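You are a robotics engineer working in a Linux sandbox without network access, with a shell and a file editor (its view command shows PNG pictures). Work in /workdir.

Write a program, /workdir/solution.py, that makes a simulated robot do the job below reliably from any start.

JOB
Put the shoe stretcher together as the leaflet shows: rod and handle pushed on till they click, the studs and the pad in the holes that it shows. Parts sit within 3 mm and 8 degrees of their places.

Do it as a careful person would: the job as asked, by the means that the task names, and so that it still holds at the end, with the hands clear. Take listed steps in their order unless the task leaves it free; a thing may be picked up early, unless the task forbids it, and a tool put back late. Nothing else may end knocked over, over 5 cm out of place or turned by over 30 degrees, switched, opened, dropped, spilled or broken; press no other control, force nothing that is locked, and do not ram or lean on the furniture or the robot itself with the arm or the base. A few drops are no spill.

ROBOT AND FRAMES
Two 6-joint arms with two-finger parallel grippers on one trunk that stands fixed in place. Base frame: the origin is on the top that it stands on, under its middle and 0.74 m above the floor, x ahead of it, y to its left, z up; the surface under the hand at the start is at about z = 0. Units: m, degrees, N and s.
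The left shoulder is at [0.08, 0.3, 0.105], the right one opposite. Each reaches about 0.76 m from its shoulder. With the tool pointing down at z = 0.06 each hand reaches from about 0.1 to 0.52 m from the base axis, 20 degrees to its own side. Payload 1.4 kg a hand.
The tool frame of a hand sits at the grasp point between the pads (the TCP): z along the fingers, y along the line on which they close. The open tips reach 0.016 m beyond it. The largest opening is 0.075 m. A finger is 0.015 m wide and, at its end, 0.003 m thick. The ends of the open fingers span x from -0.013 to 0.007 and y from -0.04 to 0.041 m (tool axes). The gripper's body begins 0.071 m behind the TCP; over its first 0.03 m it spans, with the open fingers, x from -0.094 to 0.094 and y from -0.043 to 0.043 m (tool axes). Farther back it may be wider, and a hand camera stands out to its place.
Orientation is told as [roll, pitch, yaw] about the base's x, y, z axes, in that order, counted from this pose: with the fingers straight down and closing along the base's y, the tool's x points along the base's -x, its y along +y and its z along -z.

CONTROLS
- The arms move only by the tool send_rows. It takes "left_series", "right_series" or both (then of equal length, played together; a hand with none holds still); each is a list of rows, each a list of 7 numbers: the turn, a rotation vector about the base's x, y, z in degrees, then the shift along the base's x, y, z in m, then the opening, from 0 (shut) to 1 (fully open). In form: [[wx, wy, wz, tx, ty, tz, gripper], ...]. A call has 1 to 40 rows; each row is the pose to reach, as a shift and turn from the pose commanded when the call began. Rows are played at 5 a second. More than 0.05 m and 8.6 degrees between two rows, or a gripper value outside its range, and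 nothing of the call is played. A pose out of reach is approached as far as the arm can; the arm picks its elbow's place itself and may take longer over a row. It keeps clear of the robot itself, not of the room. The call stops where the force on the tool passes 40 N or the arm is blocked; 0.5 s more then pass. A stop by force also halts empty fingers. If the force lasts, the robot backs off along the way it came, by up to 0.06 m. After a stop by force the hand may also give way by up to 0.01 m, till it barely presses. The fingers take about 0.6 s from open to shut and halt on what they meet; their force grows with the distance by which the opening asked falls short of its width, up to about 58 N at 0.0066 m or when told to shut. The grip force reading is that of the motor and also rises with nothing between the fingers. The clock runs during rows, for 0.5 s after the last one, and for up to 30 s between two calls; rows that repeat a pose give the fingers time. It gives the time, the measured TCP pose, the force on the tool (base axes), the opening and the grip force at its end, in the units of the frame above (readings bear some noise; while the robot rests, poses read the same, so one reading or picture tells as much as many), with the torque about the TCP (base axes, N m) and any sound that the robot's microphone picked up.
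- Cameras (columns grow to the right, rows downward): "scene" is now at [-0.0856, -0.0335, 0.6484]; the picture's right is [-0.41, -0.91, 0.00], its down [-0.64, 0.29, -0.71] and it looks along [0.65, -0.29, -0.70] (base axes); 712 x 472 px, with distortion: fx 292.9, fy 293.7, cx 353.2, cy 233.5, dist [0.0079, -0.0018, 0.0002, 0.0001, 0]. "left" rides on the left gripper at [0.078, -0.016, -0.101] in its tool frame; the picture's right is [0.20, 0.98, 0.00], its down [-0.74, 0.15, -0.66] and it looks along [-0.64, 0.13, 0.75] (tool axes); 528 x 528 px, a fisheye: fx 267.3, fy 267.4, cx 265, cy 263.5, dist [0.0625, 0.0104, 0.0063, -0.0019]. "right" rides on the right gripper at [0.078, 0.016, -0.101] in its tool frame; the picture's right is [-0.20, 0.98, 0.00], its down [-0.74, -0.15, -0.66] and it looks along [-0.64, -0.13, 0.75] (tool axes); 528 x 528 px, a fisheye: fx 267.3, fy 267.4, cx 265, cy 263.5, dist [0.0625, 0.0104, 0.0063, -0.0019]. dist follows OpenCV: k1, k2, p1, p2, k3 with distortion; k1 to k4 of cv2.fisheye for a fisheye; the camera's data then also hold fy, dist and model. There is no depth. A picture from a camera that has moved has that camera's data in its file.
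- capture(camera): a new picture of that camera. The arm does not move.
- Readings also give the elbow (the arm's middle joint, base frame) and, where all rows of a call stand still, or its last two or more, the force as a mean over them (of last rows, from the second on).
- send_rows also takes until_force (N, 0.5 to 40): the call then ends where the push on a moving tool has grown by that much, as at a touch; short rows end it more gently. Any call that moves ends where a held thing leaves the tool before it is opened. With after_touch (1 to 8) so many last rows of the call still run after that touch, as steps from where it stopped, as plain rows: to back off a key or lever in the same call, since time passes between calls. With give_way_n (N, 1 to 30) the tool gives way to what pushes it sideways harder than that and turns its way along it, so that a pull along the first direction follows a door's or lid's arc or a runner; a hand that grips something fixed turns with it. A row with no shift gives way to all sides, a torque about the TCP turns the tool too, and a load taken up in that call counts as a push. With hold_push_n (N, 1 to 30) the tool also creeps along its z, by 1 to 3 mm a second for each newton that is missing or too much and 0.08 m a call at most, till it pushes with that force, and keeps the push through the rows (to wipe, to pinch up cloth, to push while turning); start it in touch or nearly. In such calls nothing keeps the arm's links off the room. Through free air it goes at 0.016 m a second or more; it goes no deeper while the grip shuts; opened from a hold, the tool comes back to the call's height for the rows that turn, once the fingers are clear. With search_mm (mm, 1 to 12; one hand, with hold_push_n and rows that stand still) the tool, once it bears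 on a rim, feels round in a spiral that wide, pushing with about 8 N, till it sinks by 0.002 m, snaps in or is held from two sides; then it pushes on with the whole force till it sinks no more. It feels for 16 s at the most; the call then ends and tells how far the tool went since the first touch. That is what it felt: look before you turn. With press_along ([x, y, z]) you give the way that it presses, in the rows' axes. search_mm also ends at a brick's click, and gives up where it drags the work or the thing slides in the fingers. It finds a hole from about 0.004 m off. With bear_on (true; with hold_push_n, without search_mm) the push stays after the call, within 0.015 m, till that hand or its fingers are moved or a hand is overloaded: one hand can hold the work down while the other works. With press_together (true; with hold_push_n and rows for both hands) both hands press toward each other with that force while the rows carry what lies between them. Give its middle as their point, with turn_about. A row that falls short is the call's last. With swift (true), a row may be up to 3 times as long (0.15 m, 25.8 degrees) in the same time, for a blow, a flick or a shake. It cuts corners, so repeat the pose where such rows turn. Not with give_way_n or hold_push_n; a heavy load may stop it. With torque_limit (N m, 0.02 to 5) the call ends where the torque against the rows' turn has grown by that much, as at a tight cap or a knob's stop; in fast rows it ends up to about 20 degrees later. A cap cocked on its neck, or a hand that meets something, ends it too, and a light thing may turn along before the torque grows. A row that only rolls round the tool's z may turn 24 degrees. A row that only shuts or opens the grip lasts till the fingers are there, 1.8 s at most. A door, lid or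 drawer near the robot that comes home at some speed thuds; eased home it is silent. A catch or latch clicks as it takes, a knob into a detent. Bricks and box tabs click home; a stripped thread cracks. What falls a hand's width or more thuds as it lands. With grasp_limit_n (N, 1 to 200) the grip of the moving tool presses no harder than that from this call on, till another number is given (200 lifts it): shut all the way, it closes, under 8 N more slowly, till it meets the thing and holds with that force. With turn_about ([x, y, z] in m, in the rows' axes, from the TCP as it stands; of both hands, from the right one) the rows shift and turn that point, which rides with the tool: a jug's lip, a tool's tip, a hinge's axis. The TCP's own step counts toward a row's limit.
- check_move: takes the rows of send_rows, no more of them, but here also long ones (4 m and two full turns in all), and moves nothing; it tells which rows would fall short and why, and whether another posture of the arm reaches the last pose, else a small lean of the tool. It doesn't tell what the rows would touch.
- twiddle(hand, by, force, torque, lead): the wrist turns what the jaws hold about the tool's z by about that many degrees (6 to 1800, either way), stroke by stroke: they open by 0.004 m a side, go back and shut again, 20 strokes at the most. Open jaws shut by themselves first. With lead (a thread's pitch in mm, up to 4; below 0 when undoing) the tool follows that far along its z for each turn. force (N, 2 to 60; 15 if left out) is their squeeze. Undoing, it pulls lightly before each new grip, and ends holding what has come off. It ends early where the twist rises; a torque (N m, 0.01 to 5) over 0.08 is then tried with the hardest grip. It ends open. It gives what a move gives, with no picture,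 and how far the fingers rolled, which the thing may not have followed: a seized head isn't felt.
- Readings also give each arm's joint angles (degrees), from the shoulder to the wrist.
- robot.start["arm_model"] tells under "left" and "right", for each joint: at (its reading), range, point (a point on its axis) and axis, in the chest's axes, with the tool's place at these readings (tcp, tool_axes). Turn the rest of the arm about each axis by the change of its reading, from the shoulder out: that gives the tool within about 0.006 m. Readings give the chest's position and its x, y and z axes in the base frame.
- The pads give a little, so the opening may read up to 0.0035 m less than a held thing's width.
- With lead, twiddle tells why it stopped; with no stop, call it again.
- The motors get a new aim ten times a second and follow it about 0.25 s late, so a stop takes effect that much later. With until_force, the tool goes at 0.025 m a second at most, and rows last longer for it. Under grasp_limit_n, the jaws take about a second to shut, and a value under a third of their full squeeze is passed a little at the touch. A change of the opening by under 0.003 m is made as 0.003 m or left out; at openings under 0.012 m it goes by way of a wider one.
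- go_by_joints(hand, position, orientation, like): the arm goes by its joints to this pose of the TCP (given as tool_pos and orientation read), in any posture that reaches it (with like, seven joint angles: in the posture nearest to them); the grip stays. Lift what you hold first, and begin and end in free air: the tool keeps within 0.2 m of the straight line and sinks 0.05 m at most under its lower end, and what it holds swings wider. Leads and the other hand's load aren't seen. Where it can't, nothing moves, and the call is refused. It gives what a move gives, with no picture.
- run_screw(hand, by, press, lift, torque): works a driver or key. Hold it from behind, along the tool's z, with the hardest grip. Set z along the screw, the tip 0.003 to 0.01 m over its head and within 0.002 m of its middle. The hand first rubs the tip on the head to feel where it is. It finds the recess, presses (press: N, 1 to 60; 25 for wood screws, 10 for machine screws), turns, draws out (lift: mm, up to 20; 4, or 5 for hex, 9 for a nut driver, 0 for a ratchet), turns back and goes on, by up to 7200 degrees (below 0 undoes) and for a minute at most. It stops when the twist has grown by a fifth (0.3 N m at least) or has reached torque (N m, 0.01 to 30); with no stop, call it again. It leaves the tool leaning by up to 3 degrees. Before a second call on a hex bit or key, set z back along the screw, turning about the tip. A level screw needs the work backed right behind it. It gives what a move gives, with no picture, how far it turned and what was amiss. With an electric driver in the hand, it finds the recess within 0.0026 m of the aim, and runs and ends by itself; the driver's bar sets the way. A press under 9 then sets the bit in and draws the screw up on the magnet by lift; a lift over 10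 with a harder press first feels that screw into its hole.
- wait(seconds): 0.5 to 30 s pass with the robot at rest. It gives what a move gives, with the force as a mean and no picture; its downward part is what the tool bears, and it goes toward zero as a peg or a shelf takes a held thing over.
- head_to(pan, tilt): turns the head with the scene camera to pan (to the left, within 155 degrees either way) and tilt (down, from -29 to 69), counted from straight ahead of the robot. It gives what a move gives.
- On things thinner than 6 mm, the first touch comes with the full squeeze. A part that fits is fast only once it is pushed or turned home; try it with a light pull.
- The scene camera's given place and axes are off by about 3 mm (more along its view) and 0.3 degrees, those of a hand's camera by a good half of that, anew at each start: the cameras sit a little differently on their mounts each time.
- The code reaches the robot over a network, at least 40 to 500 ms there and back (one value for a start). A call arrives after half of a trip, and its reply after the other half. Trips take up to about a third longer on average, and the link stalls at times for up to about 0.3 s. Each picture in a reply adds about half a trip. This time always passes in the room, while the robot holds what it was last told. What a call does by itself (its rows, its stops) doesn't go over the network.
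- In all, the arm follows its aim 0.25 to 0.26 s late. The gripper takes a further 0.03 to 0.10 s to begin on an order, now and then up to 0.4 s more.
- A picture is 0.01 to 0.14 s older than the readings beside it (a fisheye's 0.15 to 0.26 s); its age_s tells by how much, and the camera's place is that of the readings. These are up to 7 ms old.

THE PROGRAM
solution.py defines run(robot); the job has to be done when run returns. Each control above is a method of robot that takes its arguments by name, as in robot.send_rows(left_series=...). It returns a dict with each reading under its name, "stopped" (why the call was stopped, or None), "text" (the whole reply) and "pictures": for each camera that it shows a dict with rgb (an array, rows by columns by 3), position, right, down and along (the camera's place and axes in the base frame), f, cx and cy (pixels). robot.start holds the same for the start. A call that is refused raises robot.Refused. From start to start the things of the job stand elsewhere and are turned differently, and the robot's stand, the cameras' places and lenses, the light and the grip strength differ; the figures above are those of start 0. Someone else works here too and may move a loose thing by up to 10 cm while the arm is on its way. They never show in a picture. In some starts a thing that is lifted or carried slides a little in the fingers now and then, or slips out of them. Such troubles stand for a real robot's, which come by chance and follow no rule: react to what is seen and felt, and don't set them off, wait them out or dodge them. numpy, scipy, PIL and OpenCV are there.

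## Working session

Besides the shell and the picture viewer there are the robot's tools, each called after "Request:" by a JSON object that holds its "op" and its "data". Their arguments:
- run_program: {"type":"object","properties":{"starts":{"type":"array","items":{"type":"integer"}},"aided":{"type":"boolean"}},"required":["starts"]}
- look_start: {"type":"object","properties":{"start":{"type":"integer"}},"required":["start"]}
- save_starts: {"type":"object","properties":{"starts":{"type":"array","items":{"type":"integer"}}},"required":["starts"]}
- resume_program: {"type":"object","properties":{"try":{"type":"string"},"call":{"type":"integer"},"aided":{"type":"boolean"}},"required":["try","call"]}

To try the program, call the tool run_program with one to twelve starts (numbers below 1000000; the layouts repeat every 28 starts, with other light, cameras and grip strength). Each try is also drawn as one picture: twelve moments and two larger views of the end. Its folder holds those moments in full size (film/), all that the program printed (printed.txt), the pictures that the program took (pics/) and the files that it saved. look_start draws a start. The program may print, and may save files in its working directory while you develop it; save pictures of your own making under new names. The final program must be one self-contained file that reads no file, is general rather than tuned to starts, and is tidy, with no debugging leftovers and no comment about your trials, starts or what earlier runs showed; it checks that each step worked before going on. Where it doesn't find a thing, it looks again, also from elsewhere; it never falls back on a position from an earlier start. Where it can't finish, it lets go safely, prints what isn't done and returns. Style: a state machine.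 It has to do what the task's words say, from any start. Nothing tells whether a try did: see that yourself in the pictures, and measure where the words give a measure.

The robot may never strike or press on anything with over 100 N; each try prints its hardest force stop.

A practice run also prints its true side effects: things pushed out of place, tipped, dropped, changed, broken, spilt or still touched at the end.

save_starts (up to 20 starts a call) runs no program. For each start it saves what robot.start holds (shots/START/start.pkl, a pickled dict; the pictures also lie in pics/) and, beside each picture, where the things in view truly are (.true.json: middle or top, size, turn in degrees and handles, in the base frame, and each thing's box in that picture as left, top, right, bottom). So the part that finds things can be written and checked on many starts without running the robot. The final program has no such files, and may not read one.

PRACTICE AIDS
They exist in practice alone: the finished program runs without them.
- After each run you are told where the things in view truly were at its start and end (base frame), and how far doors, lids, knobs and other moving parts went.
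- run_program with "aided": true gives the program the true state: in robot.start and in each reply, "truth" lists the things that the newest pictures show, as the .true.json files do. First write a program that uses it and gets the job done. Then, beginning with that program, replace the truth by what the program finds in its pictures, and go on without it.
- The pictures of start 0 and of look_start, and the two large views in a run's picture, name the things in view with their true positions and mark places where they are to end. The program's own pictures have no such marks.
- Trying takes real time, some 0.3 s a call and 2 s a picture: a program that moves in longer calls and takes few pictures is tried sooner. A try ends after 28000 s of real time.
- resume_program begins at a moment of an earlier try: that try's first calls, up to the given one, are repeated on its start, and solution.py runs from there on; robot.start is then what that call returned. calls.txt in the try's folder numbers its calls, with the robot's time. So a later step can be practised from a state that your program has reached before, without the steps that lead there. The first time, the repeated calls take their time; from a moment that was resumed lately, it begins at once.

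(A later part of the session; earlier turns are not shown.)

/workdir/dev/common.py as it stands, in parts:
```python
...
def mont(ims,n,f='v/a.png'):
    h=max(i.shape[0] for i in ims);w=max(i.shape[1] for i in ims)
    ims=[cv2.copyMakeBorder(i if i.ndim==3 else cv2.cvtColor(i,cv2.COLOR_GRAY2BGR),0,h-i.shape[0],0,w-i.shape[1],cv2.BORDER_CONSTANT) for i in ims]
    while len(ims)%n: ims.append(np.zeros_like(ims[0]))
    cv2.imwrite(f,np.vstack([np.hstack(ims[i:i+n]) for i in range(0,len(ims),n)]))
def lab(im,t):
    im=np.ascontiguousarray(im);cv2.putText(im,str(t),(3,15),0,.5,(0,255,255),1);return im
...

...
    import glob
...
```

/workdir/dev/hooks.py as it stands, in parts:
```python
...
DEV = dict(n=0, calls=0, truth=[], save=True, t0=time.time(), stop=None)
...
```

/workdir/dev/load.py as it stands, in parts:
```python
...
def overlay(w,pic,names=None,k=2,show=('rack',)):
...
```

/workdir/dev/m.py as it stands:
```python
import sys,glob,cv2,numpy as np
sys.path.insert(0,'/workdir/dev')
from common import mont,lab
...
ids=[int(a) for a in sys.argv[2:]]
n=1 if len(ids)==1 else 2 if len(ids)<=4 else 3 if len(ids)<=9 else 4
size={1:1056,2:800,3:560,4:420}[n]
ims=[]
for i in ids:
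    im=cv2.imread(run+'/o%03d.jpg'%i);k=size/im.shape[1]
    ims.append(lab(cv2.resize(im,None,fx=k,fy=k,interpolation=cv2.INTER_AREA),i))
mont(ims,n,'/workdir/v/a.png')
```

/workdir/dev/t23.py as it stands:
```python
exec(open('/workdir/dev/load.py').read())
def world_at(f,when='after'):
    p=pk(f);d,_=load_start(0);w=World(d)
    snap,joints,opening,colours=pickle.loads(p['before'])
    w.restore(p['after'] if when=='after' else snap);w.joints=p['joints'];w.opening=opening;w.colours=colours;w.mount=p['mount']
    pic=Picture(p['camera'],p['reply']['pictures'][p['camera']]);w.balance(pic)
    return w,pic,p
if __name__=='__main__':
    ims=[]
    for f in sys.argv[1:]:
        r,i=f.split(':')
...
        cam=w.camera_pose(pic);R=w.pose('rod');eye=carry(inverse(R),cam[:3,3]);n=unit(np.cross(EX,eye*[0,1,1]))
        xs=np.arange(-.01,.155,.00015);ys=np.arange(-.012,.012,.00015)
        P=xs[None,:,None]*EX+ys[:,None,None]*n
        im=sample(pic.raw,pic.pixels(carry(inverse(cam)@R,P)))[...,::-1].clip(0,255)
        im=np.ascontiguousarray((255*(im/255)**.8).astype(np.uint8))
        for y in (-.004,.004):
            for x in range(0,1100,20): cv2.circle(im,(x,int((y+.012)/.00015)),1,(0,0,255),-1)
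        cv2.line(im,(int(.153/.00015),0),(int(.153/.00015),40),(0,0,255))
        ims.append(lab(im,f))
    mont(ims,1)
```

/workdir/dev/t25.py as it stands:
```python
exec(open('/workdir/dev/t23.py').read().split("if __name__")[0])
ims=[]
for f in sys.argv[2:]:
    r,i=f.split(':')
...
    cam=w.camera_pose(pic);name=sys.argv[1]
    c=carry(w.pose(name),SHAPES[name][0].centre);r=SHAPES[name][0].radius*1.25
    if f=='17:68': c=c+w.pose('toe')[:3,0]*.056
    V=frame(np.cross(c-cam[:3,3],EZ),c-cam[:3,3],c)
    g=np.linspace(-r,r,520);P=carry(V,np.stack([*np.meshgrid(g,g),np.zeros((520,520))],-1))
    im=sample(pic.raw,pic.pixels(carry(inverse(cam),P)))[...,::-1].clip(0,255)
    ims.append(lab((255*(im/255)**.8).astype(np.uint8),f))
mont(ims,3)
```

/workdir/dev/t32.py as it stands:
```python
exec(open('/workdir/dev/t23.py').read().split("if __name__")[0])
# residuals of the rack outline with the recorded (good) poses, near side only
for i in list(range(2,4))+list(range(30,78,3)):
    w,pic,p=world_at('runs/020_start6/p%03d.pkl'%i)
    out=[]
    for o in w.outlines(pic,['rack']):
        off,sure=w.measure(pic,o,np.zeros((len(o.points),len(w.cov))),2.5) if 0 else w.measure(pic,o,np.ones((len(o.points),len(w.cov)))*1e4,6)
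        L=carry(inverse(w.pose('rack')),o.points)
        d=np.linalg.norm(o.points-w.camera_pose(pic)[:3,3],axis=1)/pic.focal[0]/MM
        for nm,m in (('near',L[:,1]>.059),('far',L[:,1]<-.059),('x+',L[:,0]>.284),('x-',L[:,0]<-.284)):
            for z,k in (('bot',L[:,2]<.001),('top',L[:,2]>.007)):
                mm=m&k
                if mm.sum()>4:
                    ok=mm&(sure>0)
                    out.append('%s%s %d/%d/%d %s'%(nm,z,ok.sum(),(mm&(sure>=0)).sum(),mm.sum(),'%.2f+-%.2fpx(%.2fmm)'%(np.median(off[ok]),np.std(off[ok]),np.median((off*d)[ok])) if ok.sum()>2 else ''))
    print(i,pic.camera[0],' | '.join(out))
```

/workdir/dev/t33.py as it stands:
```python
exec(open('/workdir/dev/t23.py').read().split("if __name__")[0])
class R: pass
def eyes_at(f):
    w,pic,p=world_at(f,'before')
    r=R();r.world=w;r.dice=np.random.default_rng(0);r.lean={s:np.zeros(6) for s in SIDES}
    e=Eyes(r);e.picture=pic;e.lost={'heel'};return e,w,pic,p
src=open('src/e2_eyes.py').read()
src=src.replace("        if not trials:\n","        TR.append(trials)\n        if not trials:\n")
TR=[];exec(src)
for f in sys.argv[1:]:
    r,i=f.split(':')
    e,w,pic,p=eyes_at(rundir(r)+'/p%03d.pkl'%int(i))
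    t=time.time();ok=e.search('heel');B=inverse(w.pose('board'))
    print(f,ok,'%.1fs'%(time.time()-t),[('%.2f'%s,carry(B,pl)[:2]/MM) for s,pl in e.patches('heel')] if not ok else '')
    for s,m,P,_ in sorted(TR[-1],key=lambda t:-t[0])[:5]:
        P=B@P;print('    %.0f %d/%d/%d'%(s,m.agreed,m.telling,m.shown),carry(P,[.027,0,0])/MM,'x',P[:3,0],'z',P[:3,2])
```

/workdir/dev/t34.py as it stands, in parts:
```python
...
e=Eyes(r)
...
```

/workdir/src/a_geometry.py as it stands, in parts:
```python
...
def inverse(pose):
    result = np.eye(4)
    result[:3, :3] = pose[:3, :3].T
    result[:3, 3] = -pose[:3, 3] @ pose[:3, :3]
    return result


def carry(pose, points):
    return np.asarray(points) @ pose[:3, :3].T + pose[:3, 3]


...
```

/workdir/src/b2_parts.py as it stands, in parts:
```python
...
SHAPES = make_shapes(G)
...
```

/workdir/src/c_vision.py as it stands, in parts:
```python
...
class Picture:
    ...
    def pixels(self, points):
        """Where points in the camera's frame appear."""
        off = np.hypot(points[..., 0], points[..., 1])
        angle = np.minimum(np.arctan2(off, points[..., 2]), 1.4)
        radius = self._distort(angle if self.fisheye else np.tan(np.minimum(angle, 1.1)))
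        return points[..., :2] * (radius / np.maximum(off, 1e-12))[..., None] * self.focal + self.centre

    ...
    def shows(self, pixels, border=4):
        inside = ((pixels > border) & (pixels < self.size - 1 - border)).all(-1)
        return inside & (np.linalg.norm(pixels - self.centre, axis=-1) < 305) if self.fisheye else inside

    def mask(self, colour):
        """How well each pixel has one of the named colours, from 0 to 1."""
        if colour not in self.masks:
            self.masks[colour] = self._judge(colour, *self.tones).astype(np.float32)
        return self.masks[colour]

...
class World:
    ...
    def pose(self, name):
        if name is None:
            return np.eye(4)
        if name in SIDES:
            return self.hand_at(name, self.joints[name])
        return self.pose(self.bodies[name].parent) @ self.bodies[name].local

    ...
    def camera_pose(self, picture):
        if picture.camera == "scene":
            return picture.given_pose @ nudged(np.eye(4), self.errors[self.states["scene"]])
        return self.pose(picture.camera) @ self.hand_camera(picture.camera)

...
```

Request:
{"op": "run_program", "data": {"starts": [13,17,22], "aided": true}}

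```text
start 13: the program ran to its end; ended at 312 s after 150 calls; force stops 0; side effects: ss toe is still touched; ss heel is still touched; picture: runs/023_start13/film.png
truly, at the start (base frame, m): stretcher toe block middle [0.32, -0.121, 0.031], turned 125.0 degrees; length spacer middle [0.41, -0.42, 0.035], turned -47.0 degrees; stretcher heel block middle [0.633, -0.398, 0.032], turned -93.0 degrees; bunion stud middle [0.124, -0.147, 0.032], turned -47.0 degrees; bunion stud middle [0.157, -0.182, 0.032], turned -47.0 degrees; bunion stud middle [0.19, -0.217, 0.032], turned -47.0 degrees; instep pad middle [0.185, -0.124, 0.032], turned -47.0 degrees; stretcher rod middle [0.307, -0.311, 0.033], turned -137.0 degrees; stretcher handle middle [0.499, -0.479, 0.034], turned 127.0 degrees; shoe stretcher project board middle [0.39, -0.254, 0.005], turned -47.0 degrees; parts rack middle [0.324, -0.315, 0.021], turned -47.0 degrees; shoe stretcher leaflet middle [0.597, -0.044, 0.133], turned -46.0 degrees
truly, at the end (base frame, m): stretcher toe block middle [0.318, -0.117, 0.031], turned 132.0 degrees; length spacer middle [0.387, -0.192, 0.032], turned -47.0 degrees; stretcher heel block middle [0.633, -0.399, 0.032], turned -94.0 degrees; bunion stud middle [0.124, -0.147, 0.032], turned -47.0 degrees; bunion stud middle [0.157, -0.182, 0.032], turned -47.0 degrees; bunion stud middle [0.19, -0.217, 0.032], turned -47.0 degrees; instep pad middle [0.185, -0.124, 0.032], turned -47.0 degrees; stretcher rod middle [0.404, -0.21, 0.033], turned -137.0 degrees; stretcher handle middle [0.499, -0.479, 0.034], turned 177.0 degrees; shoe stretcher project board middle [0.39, -0.254, 0.005], turned -47.0 degrees; parts rack middle [0.324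, -0.315, 0.021], turned -47.0 degrees; shoe stretcher leaflet middle [0.597, -0.044, 0.133], turned -46.0 degrees
@[-72.8 41.2] -0.8 bias[-0. -0.1 0.1 -0.4 -0.1 -0.1]
SEAT spacer [call 126, 327 s, clock 260]
  look 51 [128] r toe 0.25/65 spacer 0.91/45 | spacer err[-3.1 0.7 -0.7] toe err[-4. 0. 0.] off[73.8 -0.1 -0.7] tilt[-0.3 0.2] toe@[-74.1 41.3] -0.7 bias[-0. -0.1 0.1 -0.4 -0.1 -0.1]
  look 52 [130] r spacer 0.87/46 | spacer err[-3.5 1. -0.1] toe err[-3.7 0.2 0. ] off[34.9 -0.4 -0.1] tilt[0. -0.1] toe@[-73.8 41.6] -0.6 bias[-0. -0.1 0.1 -0.4 -0.1 -0.1]
  look 53 [132] r spacer 1.00/19 | spacer err[-3.7 1.1 -0.9] toe err[-3.6 0.4 0. ] off[0.6 -0.4 -1. ] tilt[-0.1 0.2] toe@[-73.7 41.8] -0.6 bias[-0. -0.1 0.1 -0.4 -0.1 -0.1]
   exert r 5deg [-3.5 -0.9  0.2] F [ 5.3  0.3 -0.3] l 3deg [1.1 0.9 0.3] F [-6.3  0.7  8.3]
   exert l 0deg [ 0.  -1.8  1.4] F [-3.3  0.9 -0.9] r 0deg [ 3.4  1.1 -0.3] F [1.3 2.6 0.7]
  look 54 [135] r spacer 1.00/17 | spacer err[-3.8 1.2 -1.1] toe err[-3.6 0.3 0. ] off[0.5 -0.2 -1.1] tilt[-0. 0.2] toe@[-73.7 41.7] -0.6 bias[-0. -0.1 0.1 -0.4 -0.1 -0.1]
LET_GO spacer [call 135, 372 s, clock 282]
CHECK spacer [call 137, 377 s, clock 286]
  look 55 [138] r spacer 0.98/62 | spacer err[-3.8 0.5 1. ] toe err[-3.8 0.2 0. ] off[0.1 -0.1 -0. ] tilt[-0. -0.] toe@[-74. 41.5] -0.6 bias[-0. -0.1 0.1 -0.4 -0.1 -0.1]
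CHOOSE spacer [call 138, 378 s, clock 286]
PLAN heel [call 138, 378 s, clock 286]
   plan cost 4.6
      right c 0.5 g 0.5 [27.2  0.  11. ] tilt 39 q [-12  45  63  32  -8  -7] at [255.1  98.5] yaw -47
      right c 0.5 g 0.5 [27.2  0.  11. ] tilt 40 q [-15  28  88  48 -40 -69] at [103.7  22.9] yaw 15
      right c 0.0 g 0.0 [20.  0.  2.] tilt 10 q [-5 38 71 62  2 26] at [103.7  22.9] yaw 15
      right c 0.0 g 0.0 [20.  0.  2.] tilt 10 q [10 21 96 57  5 56] at [-28.1  41. ] yaw -1
MAKE_ROOM heel [call 138, 378 s, clock 286]
TAKE heel [call 138, 378 s, clock 286]
  look 56 [141] r leaflet 0.71/63 heel 0.82/136 | heel err[-0.1 1.1 -0.2] toe err[-4.2 0.4 0. ] miss[-0.3 1.4 -64.6]
  look 57 [143] r leaflet 0.67/61 heel 0.63/87 | heel err[0.4 0.8 -0.1] toe err[-4.9 1.1 0. ] miss[-0.1 -1.2 -34.1]
  look 58 [145] r leaflet 0.71/59 heel 0.59/95 | heel err[0.7 0.5 0. ] toe err[-4.9 1.1 0. ] miss[-0.5 0.5 -17.9]
  look 59 [147] r leaflet 0.67/43 heel 0.56/102 | heel err[0.7 0.4 0.1] toe err[-4.9 1.1 0. ] miss[-1.6 -0.1 -1.8]
  look 60 [149] r leaflet 0.67/42 heel 0.55/102 | heel err[0.8 0.2 0.2] toe err[-4.9 1.1 0. ] miss[-0.1 0.1 -0.4]
  TROUBLE the fingers did not close on the heel
   closed 0.0 for 53.0
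RECOVER heel [call 150, 419 s, clock 312]
DEV STOP

start 17: the program ran to its end; ended at 557 s after 280 calls; force stops 0; side effects: none; picture: runs/023_start17/film.png
truly, at the start (base frame, m): stretcher toe block middle [0.34, -0.196, 0.031], turned 83.0 degrees; length spacer middle [0.202, -0.476, 0.035], turned -90.0 degrees; stretcher heel block middle [0.397, -0.581, 0.032], turned -159.0 degrees; bunion stud middle [0.179, -0.081, 0.032], turned -90.0 degrees; bunion stud middle [0.179, -0.129, 0.032], turned -90.0 degrees; bunion stud middle [0.179, -0.177, 0.032], turned -90.0 degrees; instep pad middle [0.239, -0.105, 0.032], turned -90.0 degrees; stretcher rod middle [0.201, -0.326, 0.033], turned -180.0 degrees; stretcher handle middle [0.227, -0.579, 0.034], turned 84.0 degrees; shoe stretcher project board middle [0.3, -0.34, 0.005], turned -90.0 degrees; shoe stretcher leaflet middle [0.585, -0.35, 0.133], turned -90.0 degrees; parts rack middle [0.21, -0.341, 0.021], turned -90.0 degrees
truly, at the end (base frame, m): stretcher toe block middle [0.339, -0.19, 0.031], turned 88.0 degrees; length spacer middle [0.337, -0.292, 0.032], turned -91.0 degrees; stretcher heel block middle [0.337, -0.34, 0.032], turned -91.0 degrees; bunion stud middle [0.355, -0.2, 0.043], turned -61.0 degrees; bunion stud middle [0.322, -0.174, 0.039], turned 134.0 degrees; bunion stud middle [0.356, -0.149, 0.036], turned -60.0 degrees; instep pad middle [0.338, -0.226, 0.049], turned 44.0 degrees; stretcher rod middle [0.337, -0.317, 0.033], turned 179.0 degrees; stretcher handle middle [0.336, -0.386, 0.033], turned 8.0 degrees; parts rack middle [0.211, -0.341, 0.021], turned -90.0 degrees; shoe stretcher project board middle [0.301, -0.34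, 0.005], turned -90.0 degrees; shoe stretcher leaflet middle [0.585, -0.35, 0.133], turned -90.0 degrees
CHOOSE stud3 [call 251, 649 s, clock 499]
PLAN pad [call 251, 649 s, clock 499]
   plan cost 0.0
      right c 0.0 g 0.0 [4.2 0.  0. ] tilt 0 q [ 38  -1 122  56  -1  83] at [-234.9  -59.5] yaw 42
      right c 0.0 g 0.0 [4.2 0.  0. ] tilt 0 q [ 24   6 111  61   0 -66] at [-114.8   38.7] yaw -175
MAKE_ROOM pad [call 251, 649 s, clock 499]
TAKE pad [call 251, 649 s, clock 499]
  look 101 [254] r pad 0.96/49 | pad err[0.7 0.3 0. ] toe err[0.9 -1. -0. ] miss[-3.5 1.8 -60.9]
  look 102 [256] r pad 0.96/55 | pad err[0.8 0.3 0.1] toe err[0.9 -1. -0. ] miss[0.1 -1. -35.4]
  look 103 [258] r pad 0.98/60 | pad err[0.8 0.3 0.1] toe err[0.9 -1. -0. ] miss[0.5 1.2 -18.4]
  look 104 [260] r pad 0.97/67 | pad err[0.8 0.3 0.1] toe err[0.9 -1. -0. ] miss[-0.3 0.1 0.1]
  look 105 [263] r pad 1.00/43 | pad err[1.3 -0.1 1. ] toe err[0.9 -1.1 -0. ]
   closed 26.4 for 27.4
LINE_UP pad [call 263, 667 s, clock 523]
  look 106 [266] r board 0.60/194 leaflet 0.64/47 rod 0.47/17 spacer 0.72/25 pad 1.00/43 | pad err[1.2 -0.8 0. ] toe err[1.2 -0.7 -0. ] off[43.4 -2.5 0.9] tilt[-0.1 0. ] toe@[-74.5 37.9] -1.0 bias[-0. -0.1 0.1 -0. -0. 0.2]
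  look 107 [268] r board 0.61/190 rod 0.41/17 pad 1.00/43 | pad err[1.2 -0.3 -0.3] toe err[0.6 -0.8 -0. ] off[24. -0. -0.7] tilt[-0. 0.2] toe@[-75.2 37.9] -0.9 bias[-0.2 -0.3 0.2 -0.1 -0.2 -0.1]
  look 108 [270] r leaflet 0.62/47 rod 0.33/18 spacer 0.62/24 pad 1.00/43 | pad err[1.3 -0.1 -0.3] toe err[1.2 -0.5 -0. ] off[18. 0. -0.2] tilt[-0. -0.] toe@[-74.8 37.9] -0.9 bias[-0.1 -0.2 0.1 -0.1 -0.1 -0. ]
ENGAGE pad [call 270, 680 s, clock 537]
  look 109 [272] r heel 0.74/70 rod 0.48/21 pad 1.00/22 | pad err[2.2 0. 0.5] toe err[1.6 -0.1 -0. ] off[0.8 -0.2 -0.7] tilt[0.2 -0.6] toe@[-74.6 38.2] -1.0 bias[-0.1 -0.2 0.1 -0.1 -0.1 -0. ]
SEAT pad [call 272, 686 s, clock 543]
   exert r 4deg [-2.1 -0.5  0.2] F [14.5  0.4  1. ]
   exert r 0deg [ 1.7  0.2 -0.5] F [-0.6 -0.6 -0.2]
  look 110 [275] r heel 0.73/70 rod 0.57/21 spacer 0.67/30 pad 1.00/22 | pad err[2.5 0.1 0.6] toe err[2. -0. -0.] off[0.9 -0.2 -0.6] tilt[0.2 -0.7] toe@[-74.6 38.3] -1.0 bias[-0.1 -0.2 0.1 -0.1 -0.1 -0. ]
LET_GO pad [call 275, 691 s, clock 546]
CHECK pad [call 277, 693 s, clock 550]
  look 111 [278] r board 0.61/100 rod 0.56/18 pad 1.00/36 | pad err[2.1 0.4 0.2] toe err[2.1 0.2 -0. ] off[0.6 -0. -0. ] tilt[0.2 0. ] toe@[-74.6 38.2] -1.0 bias[-0.1 -0.2 0.1 -0.1 -0.1 -0. ]
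CHOOSE pad [call 278, 694 s, clock 550]
FINISH None [call 278, 694 s, clock 550]
The shoe stretcher is put together.

start 22: the program ran to its end; ended at 365 s after 158 calls; force stops 0; side effects: ss toe is still touched; ss heel is still touched; picture: runs/023_start22/film.png
truly, at the start (base frame, m): stretcher toe block middle [0.309, -0.114, 0.031], turned 125.0 degrees; length spacer middle [0.394, -0.414, 0.035], turned -48.0 degrees; stretcher heel block middle [0.615, -0.369, 0.032], turned -80.0 degrees; bunion stud middle [0.112, -0.136, 0.032], turned -48.0 degrees; bunion stud middle [0.145, -0.171, 0.032], turned -48.0 degrees; bunion stud middle [0.177, -0.207, 0.032], turned -48.0 degrees; instep pad middle [0.174, -0.114, 0.032], turned -48.0 degrees; stretcher rod middle [0.293, -0.304, 0.033], turned -138.0 degrees; stretcher handle middle [0.481, -0.475, 0.034], turned 126.0 degrees; shoe stretcher project board middle [0.376, -0.248, 0.005], turned -48.0 degrees; parts rack middle [0.31, -0.308, 0.021], turned -48.0 degrees; shoe stretcher leaflet middle [0.59, -0.046, 0.133], turned -45.0 degrees
truly, at the end (base frame, m): stretcher toe block middle [0.306, -0.112, 0.031], turned 131.0 degrees; length spacer middle [0.375, -0.188, 0.032], turned -48.0 degrees; stretcher heel block middle [0.616, -0.371, 0.032], turned -80.0 degrees; bunion stud middle [0.113, -0.136, 0.032], turned -48.0 degrees; bunion stud middle [0.145, -0.172, 0.032], turned -48.0 degrees; bunion stud middle [0.177, -0.207, 0.032], turned -48.0 degrees; instep pad middle [0.174, -0.114, 0.032], turned -48.0 degrees; stretcher rod middle [0.391, -0.206, 0.033], turned -138.0 degrees; shoe stretcher project board middle [0.376, -0.248, 0.005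], turned -48.0 degrees; parts rack middle [0.31, -0.308, 0.021], turned -48.0 degrees; shoe stretcher leaflet middle [0.59, -0.046, 0.133], turned -45.0 degrees
1. 0.6]
  TROUBLE the fingers did not close on the heel
   closed 0.0 for 53.0
RECOVER heel [call 138, 445 s, clock 323]
CHOOSE heel [call 140, 450 s, clock 327]
PLAN heel [call 140, 450 s, clock 327]
   plan cost 4.5
      right c 0.5 g 0.5 [27.2  0.  11. ] tilt 38 q [ -9  40  73  29 -10 -14] at [228.  110.7] yaw -33
      right c 0.5 g 0.5 [27.2  0.  11. ] tilt 40 q [ 20   7 120  11   6   6] at [-23.6 123.6] yaw -30
      right c 0.0 g 0.0 [20.  0.  2.] tilt 0 q [13 32 81 65  1 91] at [-23.6 123.6] yaw -30
      right c 0.0 g 0.0 [20.  0.  2.] tilt 0 q [ 9 22 96 60  1 57] at [-31.1  39.4] yaw -1
MAKE_ROOM heel [call 140, 451 s, clock 327]
TAKE heel [call 140, 451 s, clock 327]
  look 54 [143] r heel 0.59/87 | heel err[2.8 -8.8 0.6] toe err[-1.6 -5. 0. ] miss[-1.7 3.9 -55.3]
  TROUBLE the heel is not where it was
   closed 0.0 for 53.0
RECOVER heel [call 143, 457 s, clock 331]
CHOOSE heel [call 143, 457 s, clock 331]
FIND heel [call 143, 457 s, clock 331]
  look 55 [144] s board 0.46/112 heel 0.68/25 LOST['heel'] | heel err[2.7 -8.6 0.6] toe err[-0.8 -4.5 0. ]
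  look 56 [146] r heel 0.70/128 LOST['heel'] | heel err[2.7 -8.7 0.6] toe err[-0.7 -4.5 0. ]
  search heel True err[3.8 -8.1 -0. ] 57 [146] r heel 0.70/128 | heel err[3.8 -8.1 -0. ] toe err[-0.7 -4.5 0. ]
CHOOSE heel [call 146, 466 s, clock 334]
PLAN heel [call 146, 466 s, clock 334]
   plan cost 4.6
      right c 0.5 g 0.5 [27.2  0.  11. ] tilt 40 q [ -9  38  75  26 -11 -14] at [229.1 111.2] yaw -33
      right c 0.5 g 0.5 [27.2  0.  11. ] tilt 40 q [ 20   7 120  11   6   6] at [-23.6 123.6] yaw -30
      right c 0.0 g 0.0 [20.  0.  2.] tilt 0 q [13 32 81 65  1 91] at [-23.6 123.6] yaw -30
      right c 0.0 g 0.0 [20.  0.  2.] tilt 0 q [ 9 22 95 61  1 57] at [-30.2  39.7] yaw -1
MAKE_ROOM heel [call 146, 466 s, clock 334]
TAKE heel [call 146, 466 s, clock 334]
  look 58 [149] r heel 0.63/79 | heel err[4. -8.1 -0. ] toe err[-0.8 -4.5 0. ] miss[3.6 2.8 -55.8]
  look 59 [151] r heel 0.59/86 | heel err[3.9 -8.2 0.2] toe err[-0.8 -4.6 0. ] miss[-0.2 -1. -35.1]
  look 60 [153] r heel 0.57/93 | heel err[3.8 -8.3 0.4] toe err[-1.5 -3.9 0. ] miss[2.2 -1.1 -16.7]
  look 61 [155] r leaflet 0.47/47 heel 0.54/102 | heel err[3.8 -8.4 0.4] toe err[-1.5 -3.9 0. ] miss[-1.2 0.2 -1.8]
  look 62 [157] r leaflet 0.43/44 heel 0.59/97 | heel err[3.8 -8.4 0.5] toe err[-1.5 -3.9 0. ] miss[0.2 -1. 0. ]
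  TROUBLE the fingers did not close on the heel
   closed 0.0 for 53.0
RECOVER heel [call 158, 511 s, clock 365]
DEV STOP
```

```bash
head -30 /tmp/mon.txt
```

```text
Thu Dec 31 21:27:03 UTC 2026
  PID %CPU   RSS ELAPSED COMMAND
runs/023_start13
runs/023_start17
runs/023_start22
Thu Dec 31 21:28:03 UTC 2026
  PID %CPU   RSS ELAPSED COMMAND
runs/023_start13
runs/023_start17
runs/023_start22
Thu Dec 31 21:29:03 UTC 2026
  PID %CPU   RSS ELAPSED COMMAND
runs/023_start13
runs/023_start17
runs/023_start22
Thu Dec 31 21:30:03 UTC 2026
  PID %CPU   RSS ELAPSED COMMAND
```

```bash
cd /workdir && cat > dev/L.sh <<'EOF'
#!/bin/bash
# L.sh run start [from to]: short log
f=$(printf "/workdir/runs/%03d_start%s/printed.txt" $1 $2)
sed -e 's/ bias\[.*//' -e 's/toe err\[[^]]*\]//' -e 's/ toe@.*//' $f | cut -c1-170 | sed -n "${3:-1},${4:-\$}p"
EOF
cat > dev/S.sh <<'EOF'
#!/bin/bash
# S.sh run: troubles and outcome of each start
for d in $(printf "/workdir/runs/%03d_start*" $1); do echo "== $(basename $d)"; grep -nE 'TROUBLE|!!|followed|BADlook|search|Not done|put together|DEV STOP|Error|Traceback' $d/printed.txt | grep -v 'heard: snap$' | sed -e 's/ bias\[.*//' -e 's/toe err\[[^]]*\]//' -e 's/ toe@.*//' | cut -c1-${2:-130} | head -${3:-14}; grep -E '^[A-Z_]+ ' $d/printed.txt | awk '$1=="ENGAGE"{e[$2]++} $1=="PUT_DOWN"{p[$2]++} {last=$0} END{for(k in e) if(e[k]>1) printf "%s engages %d; ",k,e[k]; for(k in p) printf "%s staged %d; ",k,p[k]; print last}'; done
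EOF
chmod +x dev/*.sh
python3 - <<'EOF'
p='/workdir/dev/m.py';s=open(p).read()
s=s.replace("run=glob.glob('/workdir/runs/%03d_*'%int(sys.argv[1]))[0]","from common import rundir\nrun=rundir(sys.argv[1])")
open(p,'w').write(s)
open('/workdir/dev/common.py','a').write('''

def rundir(spec):
    import glob
    r,_,s=str(spec).partition('/')
    return glob.glob('/workdir/runs/%03d_start%s'%(int(r),s or '*'))[0]
''')
import re,glob
for f in ['t23.py','t25.py','t32.py','t33.py','t34.py','t35.py','ck.py']:
    p='/workdir/dev/'+f;s=open(p).read()
    s2=re.sub(r"glob\.glob\('(?:/workdir/)?runs/%03d_\*'%(?:int\()?([\w\.\[\]]+)\)?\)\[0\]",r"rundir(\1)",s)
    print(f,s!=s2);open(p,'w').write(s2)
EOF
cat dev/load.py dev/ck.py; dev/S.sh 23; grep -n "opening" runs/023_start13/calls.txt | head -2
```

```text
t23.py True
t25.py True
t32.py False
t33.py True
t34.py True
t35.py True
ck.py True
import sys,glob,pickle,json,time,os
sys.path.insert(0,'/workdir/dev')
for _f in ['/workdir/src/%s.py'%f for f in ['a_geometry','b_shapes','b2_parts','b3_parts','c_vision','c2_search','d_motion','e_plan','e2_eyes','f_job']]: os.path.exists(_f) and exec(compile(open(_f).read(),_f,'exec'))
from common import pk,bgr,mont,lab,crop,get
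from common import load as load_start
np.set_printoptions(suppress=True,linewidth=200,precision=2)
def overlay(w,pic,names=None,k=2,show=('rack',)):
    im=cv2.resize(np.ascontiguousarray(pic.raw[...,::-1].astype(np.uint8)),None,fx=k,fy=k,interpolation=cv2.INTER_CUBIC)
    cam=w.camera_pose(pic)
    for o in w.outlines(pic,names or [b.name for b in w.known()]+['left','right']):
        off,sure=w.measure(pic,o,np.zeros((len(o.points),len(w.cov))),2.5)
        for p,a,s in zip(pic.pixels(carry(inverse(cam),o.points)),off,sure):
            cv2.circle(im,tuple(int(round(v*k+(k-1)/2)) for v in p),1 if k>1 else 0,(0,255,0) if s>0 and abs(a)<1 else (0,255,255) if s>0 else (255,128,0) if s<0 else (0,0,255),-1)
    for n,so,P in w.placed_solids(pic.camera):
        if so.colour is None and n in show:
            for p in pic.pixels(carry(inverse(cam)@P,so.outline(carry(inverse(P),cam[:3,3]),.008)[0])):cv2.circle(im,tuple(int(round(v*k+(k-1)/2)) for v in p),0,(255,0,255),-1)
    return im[::-1,::-1] if pic.fisheye else im

def seed(w,truth):
    b=get(truth,'board');w.place('board',None,shift(*b['centre'][:2],.009)@turn(EZ*b['yaw']*DEG),[0,0,.5*DEG,3*MM,3*MM,0])
    flat=[.1*DEG,.1*DEG,1*DEG,1*MM,1*MM,.1*MM]
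    w.place('rack','board',shift(0,-.09,0),flat);w.place('toe','board',shift(-.069,.0405,.024),flat)
    h=get(truth,'heel');w.place('heel',None,shift(*h['centre'][:2],.033)@turn(EZ*h['yaw']*DEG)@shift(-.0275,0,0),[0]*6);w.attach('heel','board');w.place('heel','board',w.bodies['heel'].local,np.array(flat)*[1,1,2,2,2,1])
    s=[.5*DEG]*3+[1*MM,1*MM,.5*MM]
    w.place('rod','rack',shift(-.0865,-.009,.024),s);w.place('spacer','rack',shift(.115,-.009,.026),s);w.place('handle','rack',shift(.222,.015,.025),s)
    for i,u in enumerate((-.26,-.212,-.164)):w.place('stud%d'%(i+1),'rack',shift(u,-.03,.0235)@UP,s)
    w.place('pad','rack',shift(-.235,.03,.0235)@UP,s)
exec(open('/workdir/dev/load.py').read())
exec(open('/workdir/dev/hooks.py').read())
class Dummy:
    start={};Refused=Exception
def job_at(run,name):
    f=sorted(glob.glob(rundir(run)+'/ck%s*.pkl'%name))[-1]
    return restored(Dummy(),f)
== 023_start13
9:  search heel True err[-1.9 1.2 -0.3] 6 [13] r leaflet 0.66/68 | rod err[-2.2 1. -0.2] 
18:   followed toe [ 0.   0.   0.1  0.  -0.1  0. ]
34:  TROUBLE the toe is not where it was
40:  TROUBLE the toe is not where it was
46:  TROUBLE the toe is not where it was
57:  search rod True err[-2.2 1.5 -1.4] 26 [63] r rod 0.00/119 spacer 0.69/32 | rod err[-2.2 1.5 -1.4] 
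74:  TROUBLE the toe is not where it was
81:   followed rod [ 0.9  1.6  0.1 -0.9 -0.6  4. ]
97:   [102] send_rows !! stopped in row 2 (left hand): the held thing left the tool; the commanded pose is now the measured one
144:  TROUBLE the fingers did not close on the heel
147:DEV STOP
DEV STOP
== 023_start17
9:  search heel False 6 [13] l leaflet 0.69/58 rod 0.75/76 LOST['heel'] | rod err[-0.6 0.4 -0.5] 
11:  search heel True err[-1.1 -2.3 0.1] 8 [15] r board 0.57/108 | rod err[-0.1 -1.5 -0.5] 
45:   [58] send_rows !! stopped in row 7 (left hand): the held thing left the tool; the commanded pose is now the measured one
144:   [162] send_rows !! stopped in row 2 (left hand): the held thing left the tool; the commanded pose is now the measured one
254:The shoe stretcher is put together.
FINISH None [call 278, 694 s, clock 550]
== 023_start22
9:  search heel True err[3.9 -7.8 -0.2] 6 [13] r | rod err[1.6 -5.4 -0.2] 
20:   followed rod [-0.   0.1 -4.9 -0.9  0.8  0. ]
43:   [57] send_rows !! heard: snap | stopped in row 2 (left hand): the held thing left the tool; the commanded pose is now the me
48:   [61] send_rows !! stopped in row 2 (left hand): the held thing left the tool; the commanded pose is now the measured one
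95:  TROUBLE the fingers did not close on the heel
112:  TROUBLE the fingers did not close on the heel
129:  TROUBLE the fingers did not close on the heel
142:  TROUBLE the heel is not where it was
149:  search heel True err[3.8 -8.1 -0. ] 57 [146] r heel 0.70/128 | heel err[3.8 -8.1 -0. ] 
164:  TROUBLE the fingers did not close on the heel
167:DEV STOP
DEV STOP
```

```bash
cd /workdir && dev/L.sh 23 13 1 75; python3 dev/m.py 23/13 56 58 60 55
```

```text
SURVEY None [call 0, 0 s, clock 0]
  look 1 [2] s board 0.63/143 LOST['heel']
  look 2 [4] r LOST['heel']
  look 3 [8] l LOST['heel']
CHOOSE None [call 10, 18 s, clock 23]
FIND rod [call 10, 18 s, clock 23]
  look 4 [11] s board 0.55/196 rod 0.85/39 handle 0.72/18 LOST['heel'] | rod err[-2.1 2.6 -0.3] 
  look 5 [13] r leaflet 0.66/68 LOST['heel'] | rod err[-2.3 1. -0.2] 
  search heel True err[-1.9 1.2 -0.3] 6 [13] r leaflet 0.66/68 | rod err[-2.2 1. -0.2] 
CHOOSE rod [call 13, 24 s, clock 28]
PLAN rod [call 13, 24 s, clock 28]
   plan cost 0.4
      right c 0.0 g 0.3 [100.   0.   0.] tilt 10 q [ -9   3 120  50   3  36] at [-85.3 -98.8] yaw -0
      right c 0.0 g 0.3 [100.   0.   0.] tilt 10 q [ 8 24 93 57  5 53] at [-88.4  40.6] yaw 0
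MAKE_ROOM rod [call 13, 25 s, clock 28]
  look 7 [18] l leaflet 0.16/38 rod 0.87/31 | rod err[-2. 1.4 -0.4]  miss[-65.4 -230.1 -175.9]
  look 8 [20] l leaflet 0.03/32 rod 0.92/26 | rod err[-2. 1.5 -0.5]  miss[-65.3 -230.2 -175.8]
   followed toe [ 0.   0.   0.1  0.  -0.1  0. ]
  look 9 [22] l leaflet 0.00/31 rod 0.79/24 stud2 0.69/16 | rod err[-1.8 1.7 -0.6]  miss[-65.4 -230.4 -175.8]
  look 10 [24] l leaflet 0.00/26 toe 0.56/138 rod 0.88/17 | rod err[-1.8 1.5 -0.6]  miss[-65.3 -230.7 -175.8]
  look 11 [27] l leaflet 0.00/57 toe 0.57/141 rod 0.71/34 | rod err[-1.7 1.7 -0.5]  miss[-65.5 -230.8 -175.3]
TAKE rod [call 27, 50 s, clock 63]
  look 12 [30] r leaflet 0.38/32 heel 0.70/47 rod 0.88/101 spacer 0.65/26 | rod err[-1.4 1.2 -0.6]  miss[2.1 1.1 -63.3]
  look 13 [32] r leaflet 0.36/14 heel 0.68/40 rod 0.81/119 spacer 0.67/21 | rod err[-1.3 0.9 -0.6]  miss[1.7 0.8 -34.9]
  look 14 [34] r heel 0.64/42 rod 0.84/128 | rod err[-1.2 0.8 -0.6]  miss[0.4 0.1 -17.8]
  look 15 [36] r board 0.70/131 heel 0.73/44 rod 0.66/145 spacer 0.62/16 | rod err[-1.2 0.8 -0.7]  miss[-0.1 0.1 -0.3]
  look 16 [39] r heel 0.72/46 rod 0.82/119 | rod err[-1.3 0.7 -0.7] 
   closed 7.0 for 8.0
LINE_UP rod [call 39, 73 s, clock 87]
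  look 17 [41] r rod 0.88/121 | rod err[-2.7 1.4 -0.5]  off[37.3 -0.3 15.1] tilt[-0.7 1.1]
   exert l 7deg [-6.9  0.9 -5.8] F [0.3 0.7 9.1]
  look 18 [44] r rod 0.88/121 | rod err[-2. 1.5 -0.4]  off[31.6 -0.7 -2.1] tilt[0.1 -0.2]
  look 19 [46] r toe 0.13/23 rod 0.89/121 spacer 0.73/37 LOST['toe'] | rod err[-2.7 1.7 -0.3]  off[26.9 0.9 -0.4] tilt[-0.1 0.1]
  TROUBLE the toe is not where it was
RECOVER rod [call 46, 94 s, clock 104]
   exert l 0deg [ 4. -1.  3.] F [ 0.9 -0.   0.9]
LINE_UP rod [call 47, 97 s, clock 106]
   exert l 7deg [-4.   0.8 -3.6] F [0.5 0.9 9.7]
  look 20 [50] r rod 0.87/118 LOST['toe'] | rod err[-1.8 1.4 -0.9]  off[32.1 0.3 1. ] tilt[0.2 0.1]
  TROUBLE the toe is not where it was
RECOVER rod [call 50, 103 s, clock 111]
   exert l 0deg [ 2.  -0.3  2. ] F [-0.9  0.6 -0.9]
LINE_UP rod [call 51, 107 s, clock 114]
   exert l 7deg [-2.2  0.8 -1.9] F [ 0.3 -0.1  8.9]
  look 21 [54] r rod 0.87/119 LOST['toe'] | rod err[-2.5 1.4 -0.9]  off[32.9 0.4 1. ] tilt[0. 0.1]
  TROUBLE the toe is not where it was
RECOVER rod [call 54, 113 s, clock 119]
   exert l 0deg [ 2.5 -0.7  2.2] F [-1.8  0.4 -0.1]
CHOOSE rod [call 56, 119 s, clock 123]
FIND rod [call 56, 119 s, clock 123]
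  look 22 [57] s board 0.40/89 rod 0.03/33 LOST['rod'] | rod err[-2.8 1. 18.1] 
  look 23 [60] r leaflet 0.35/40 rod 0.00/82 LOST['rod'] | rod err[-2.9 1.1 18.1] 
CHOOSE rod [call 60, 129 s, clock 132]
FIND rod [call 60, 129 s, clock 132]
  look 24 [61] s board 0.50/119 rod 0.27/11 LOST['rod'] | rod err[-2.9 1. 18.1] 
  look 25 [63] r rod 0.00/119 spacer 0.69/32 LOST['rod'] | rod err[-2.9 1. 18.1] 
  search rod True err[-2.2 1.5 -1.4] 26 [63] r rod 0.00/119 spacer 0.69/32 | rod err[-2.2 1.5 -1.4] 
CHOOSE rod [call 63, 134 s, clock 136]
PLAN rod [call 63, 134 s, clock 136]
   plan cost 1.8
      right c 0.4 g 0.5 [85.  0.  0.] tilt 8 q [ 5 28 91 56  3 50] at [-55.3  41.5] yaw 0
      right c 0.8 g 0.5 [85.  0.  0.] tilt 10 q [ 9 22 96 57  6 55] at [-88.3  40.3] yaw -0
MAKE_ROOM rod [call 63, 135 s, clock 136]
TAKE rod [call 63, 135 s, clock 136]
  look 27 [66] r toe 0.70/94 rod 0.93/95 | rod err[-2.2 1.3 -1.1]  off[32.9 1.1 -15.3] tilt[0.1 -2.3]
  look 28 [68] r rod 0.92/108 | rod err[-2.1 1.4 -1.2]  off[33.2 1.1 -15.3] tilt[0. -2.3]
  look 29 [70] r toe 0.48/106 rod 0.89/121 | rod err[-2.1 1.5 -1.3]  off[33.4 1.1 -15.4] tilt[-0. -2.3]
  look 30 [72] r toe 0.38/109 rod 0.89/130 right 0.51/21 LOST['toe'] | rod err[-2.2 1.5 -1.3]  off[33.3 1.1 -15.4] tilt[-0.1 -2.3]
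  look 31 [75] r toe 0.31/101 rod 0.94/99 spacer 0.72/36 LOST['toe'] | rod err[-2.7 0.6 -0.9]  off[32.2 0. 7.3] tilt[-0.5 -3.4]
   closed 6.5 for 8.0
LINE_UP rod [call 75, 156 s, clock 162]
   exert l 7deg [-4.6  2.  -3.7] F [ 0.1  0.6 10.8]
  look 32 [78] r toe 0.65/96 rod 0.93/99 spacer 0.73/41 LOST['toe'] | rod err[-2.3 1.7 -1.2]  off[33.2 -0.1 -0.4] tilt[-0.1 0.1]
  TROUBLE the toe is not where it was
RECOVER rod [call 78, 162 s, clock 168]
```

View /workdir/v/a.png

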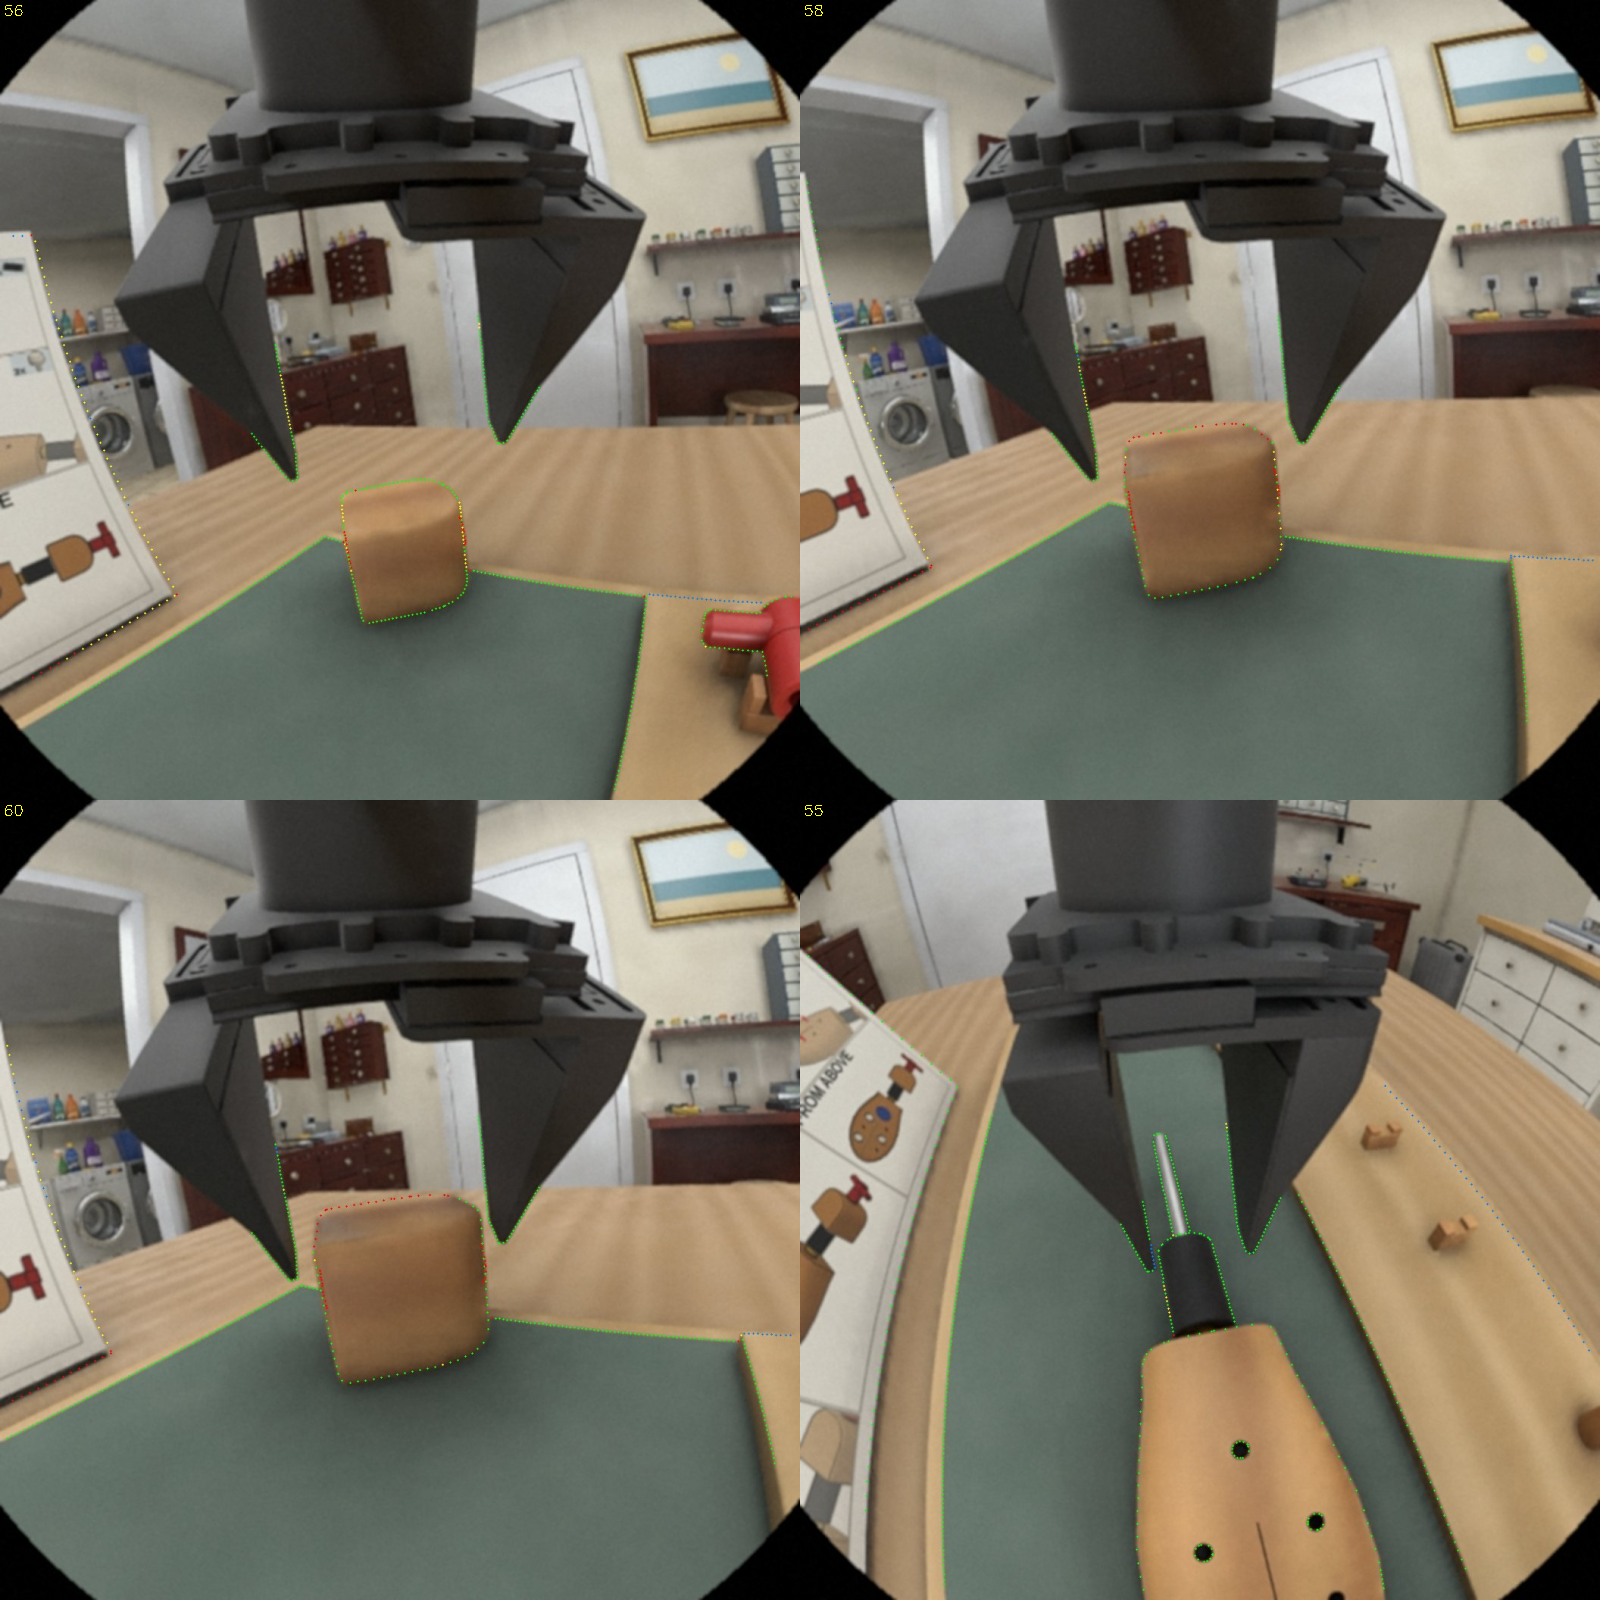

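```bash
cd /workdir && sed -i 's/^from common import pk,bgr,mont,lab,crop,get/from common import pk,bgr,mont,lab,crop,get,rundir/' dev/load.py && cat > dev/t36.py <<'EOF'
exec(open('/workdir/dev/t23.py').read().split("if __name__")[0])
# overlay crop + mask of a colour
name,col=sys.argv[1:3];ims=[]
for f in sys.argv[3:]:
    r,i=f.split(':')
    w,pic,p=world_at(rundir(r)+'/p%03d.pkl'%int(i))
    cam=w.camera_pose(pic)
    pts=np.vstack([carry(w.pose(name),s.corners) for s in SHAPES[name]]);px=pic.pixels(carry(inverse(cam),pts))
    px=px[pic.shows(px,0)]
    c=(px.min(0)+px.max(0))/2;h=int(max(np.ptp(px,axis=0).max()/2+20,40))
    o=overlay(w,pic,k=2,show=())
    if pic.fisheye:o=o[::-1,::-1]
    m=cv2.resize(np.repeat((255*pic.mask(col)).astype(np.uint8)[...,None],3,-1),None,fx=2,fy=2)
    for im in (o,m):
        im=cv2.getRectSubPix(np.ascontiguousarray(im),(4*h,4*h),(2*c[0],2*c[1]))
        im=cv2.resize(im,(400,400),interpolation=cv2.INTER_AREA if h>100 else cv2.INTER_LINEAR)
        ims.append(lab(np.ascontiguousarray(im[::-1,::-1] if pic.fisheye else im),f))
    print(f,w.colours[pic.camera])
mont(ims,4)
EOF
python3 dev/t36.py toe beech 23/13:10 23/13:18 23/13:19 23/13:30 23/13:32 23/13:51
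```

```text
23/13:10 (array([ 98.72, 111.21, 102.99], dtype=float32), 0.9431638665524005)
23/13:18 (array([ 97.88, 112.57, 102.9 ], dtype=float32), 1.0176682510398383)
23/13:19 (array([100.09, 114.5 , 105.08], dtype=float32), 0.993553583340218)
23/13:30 (array([ 97.87, 112.07, 103.32], dtype=float32), 1.0028308388406797)
23/13:32 (array([100.37, 115.17, 105.12], dtype=float32), 1.0083153005536736)
23/13:51 (array([101.41, 116.86, 106.5 ], dtype=float32), 1.0242997749945904)
```

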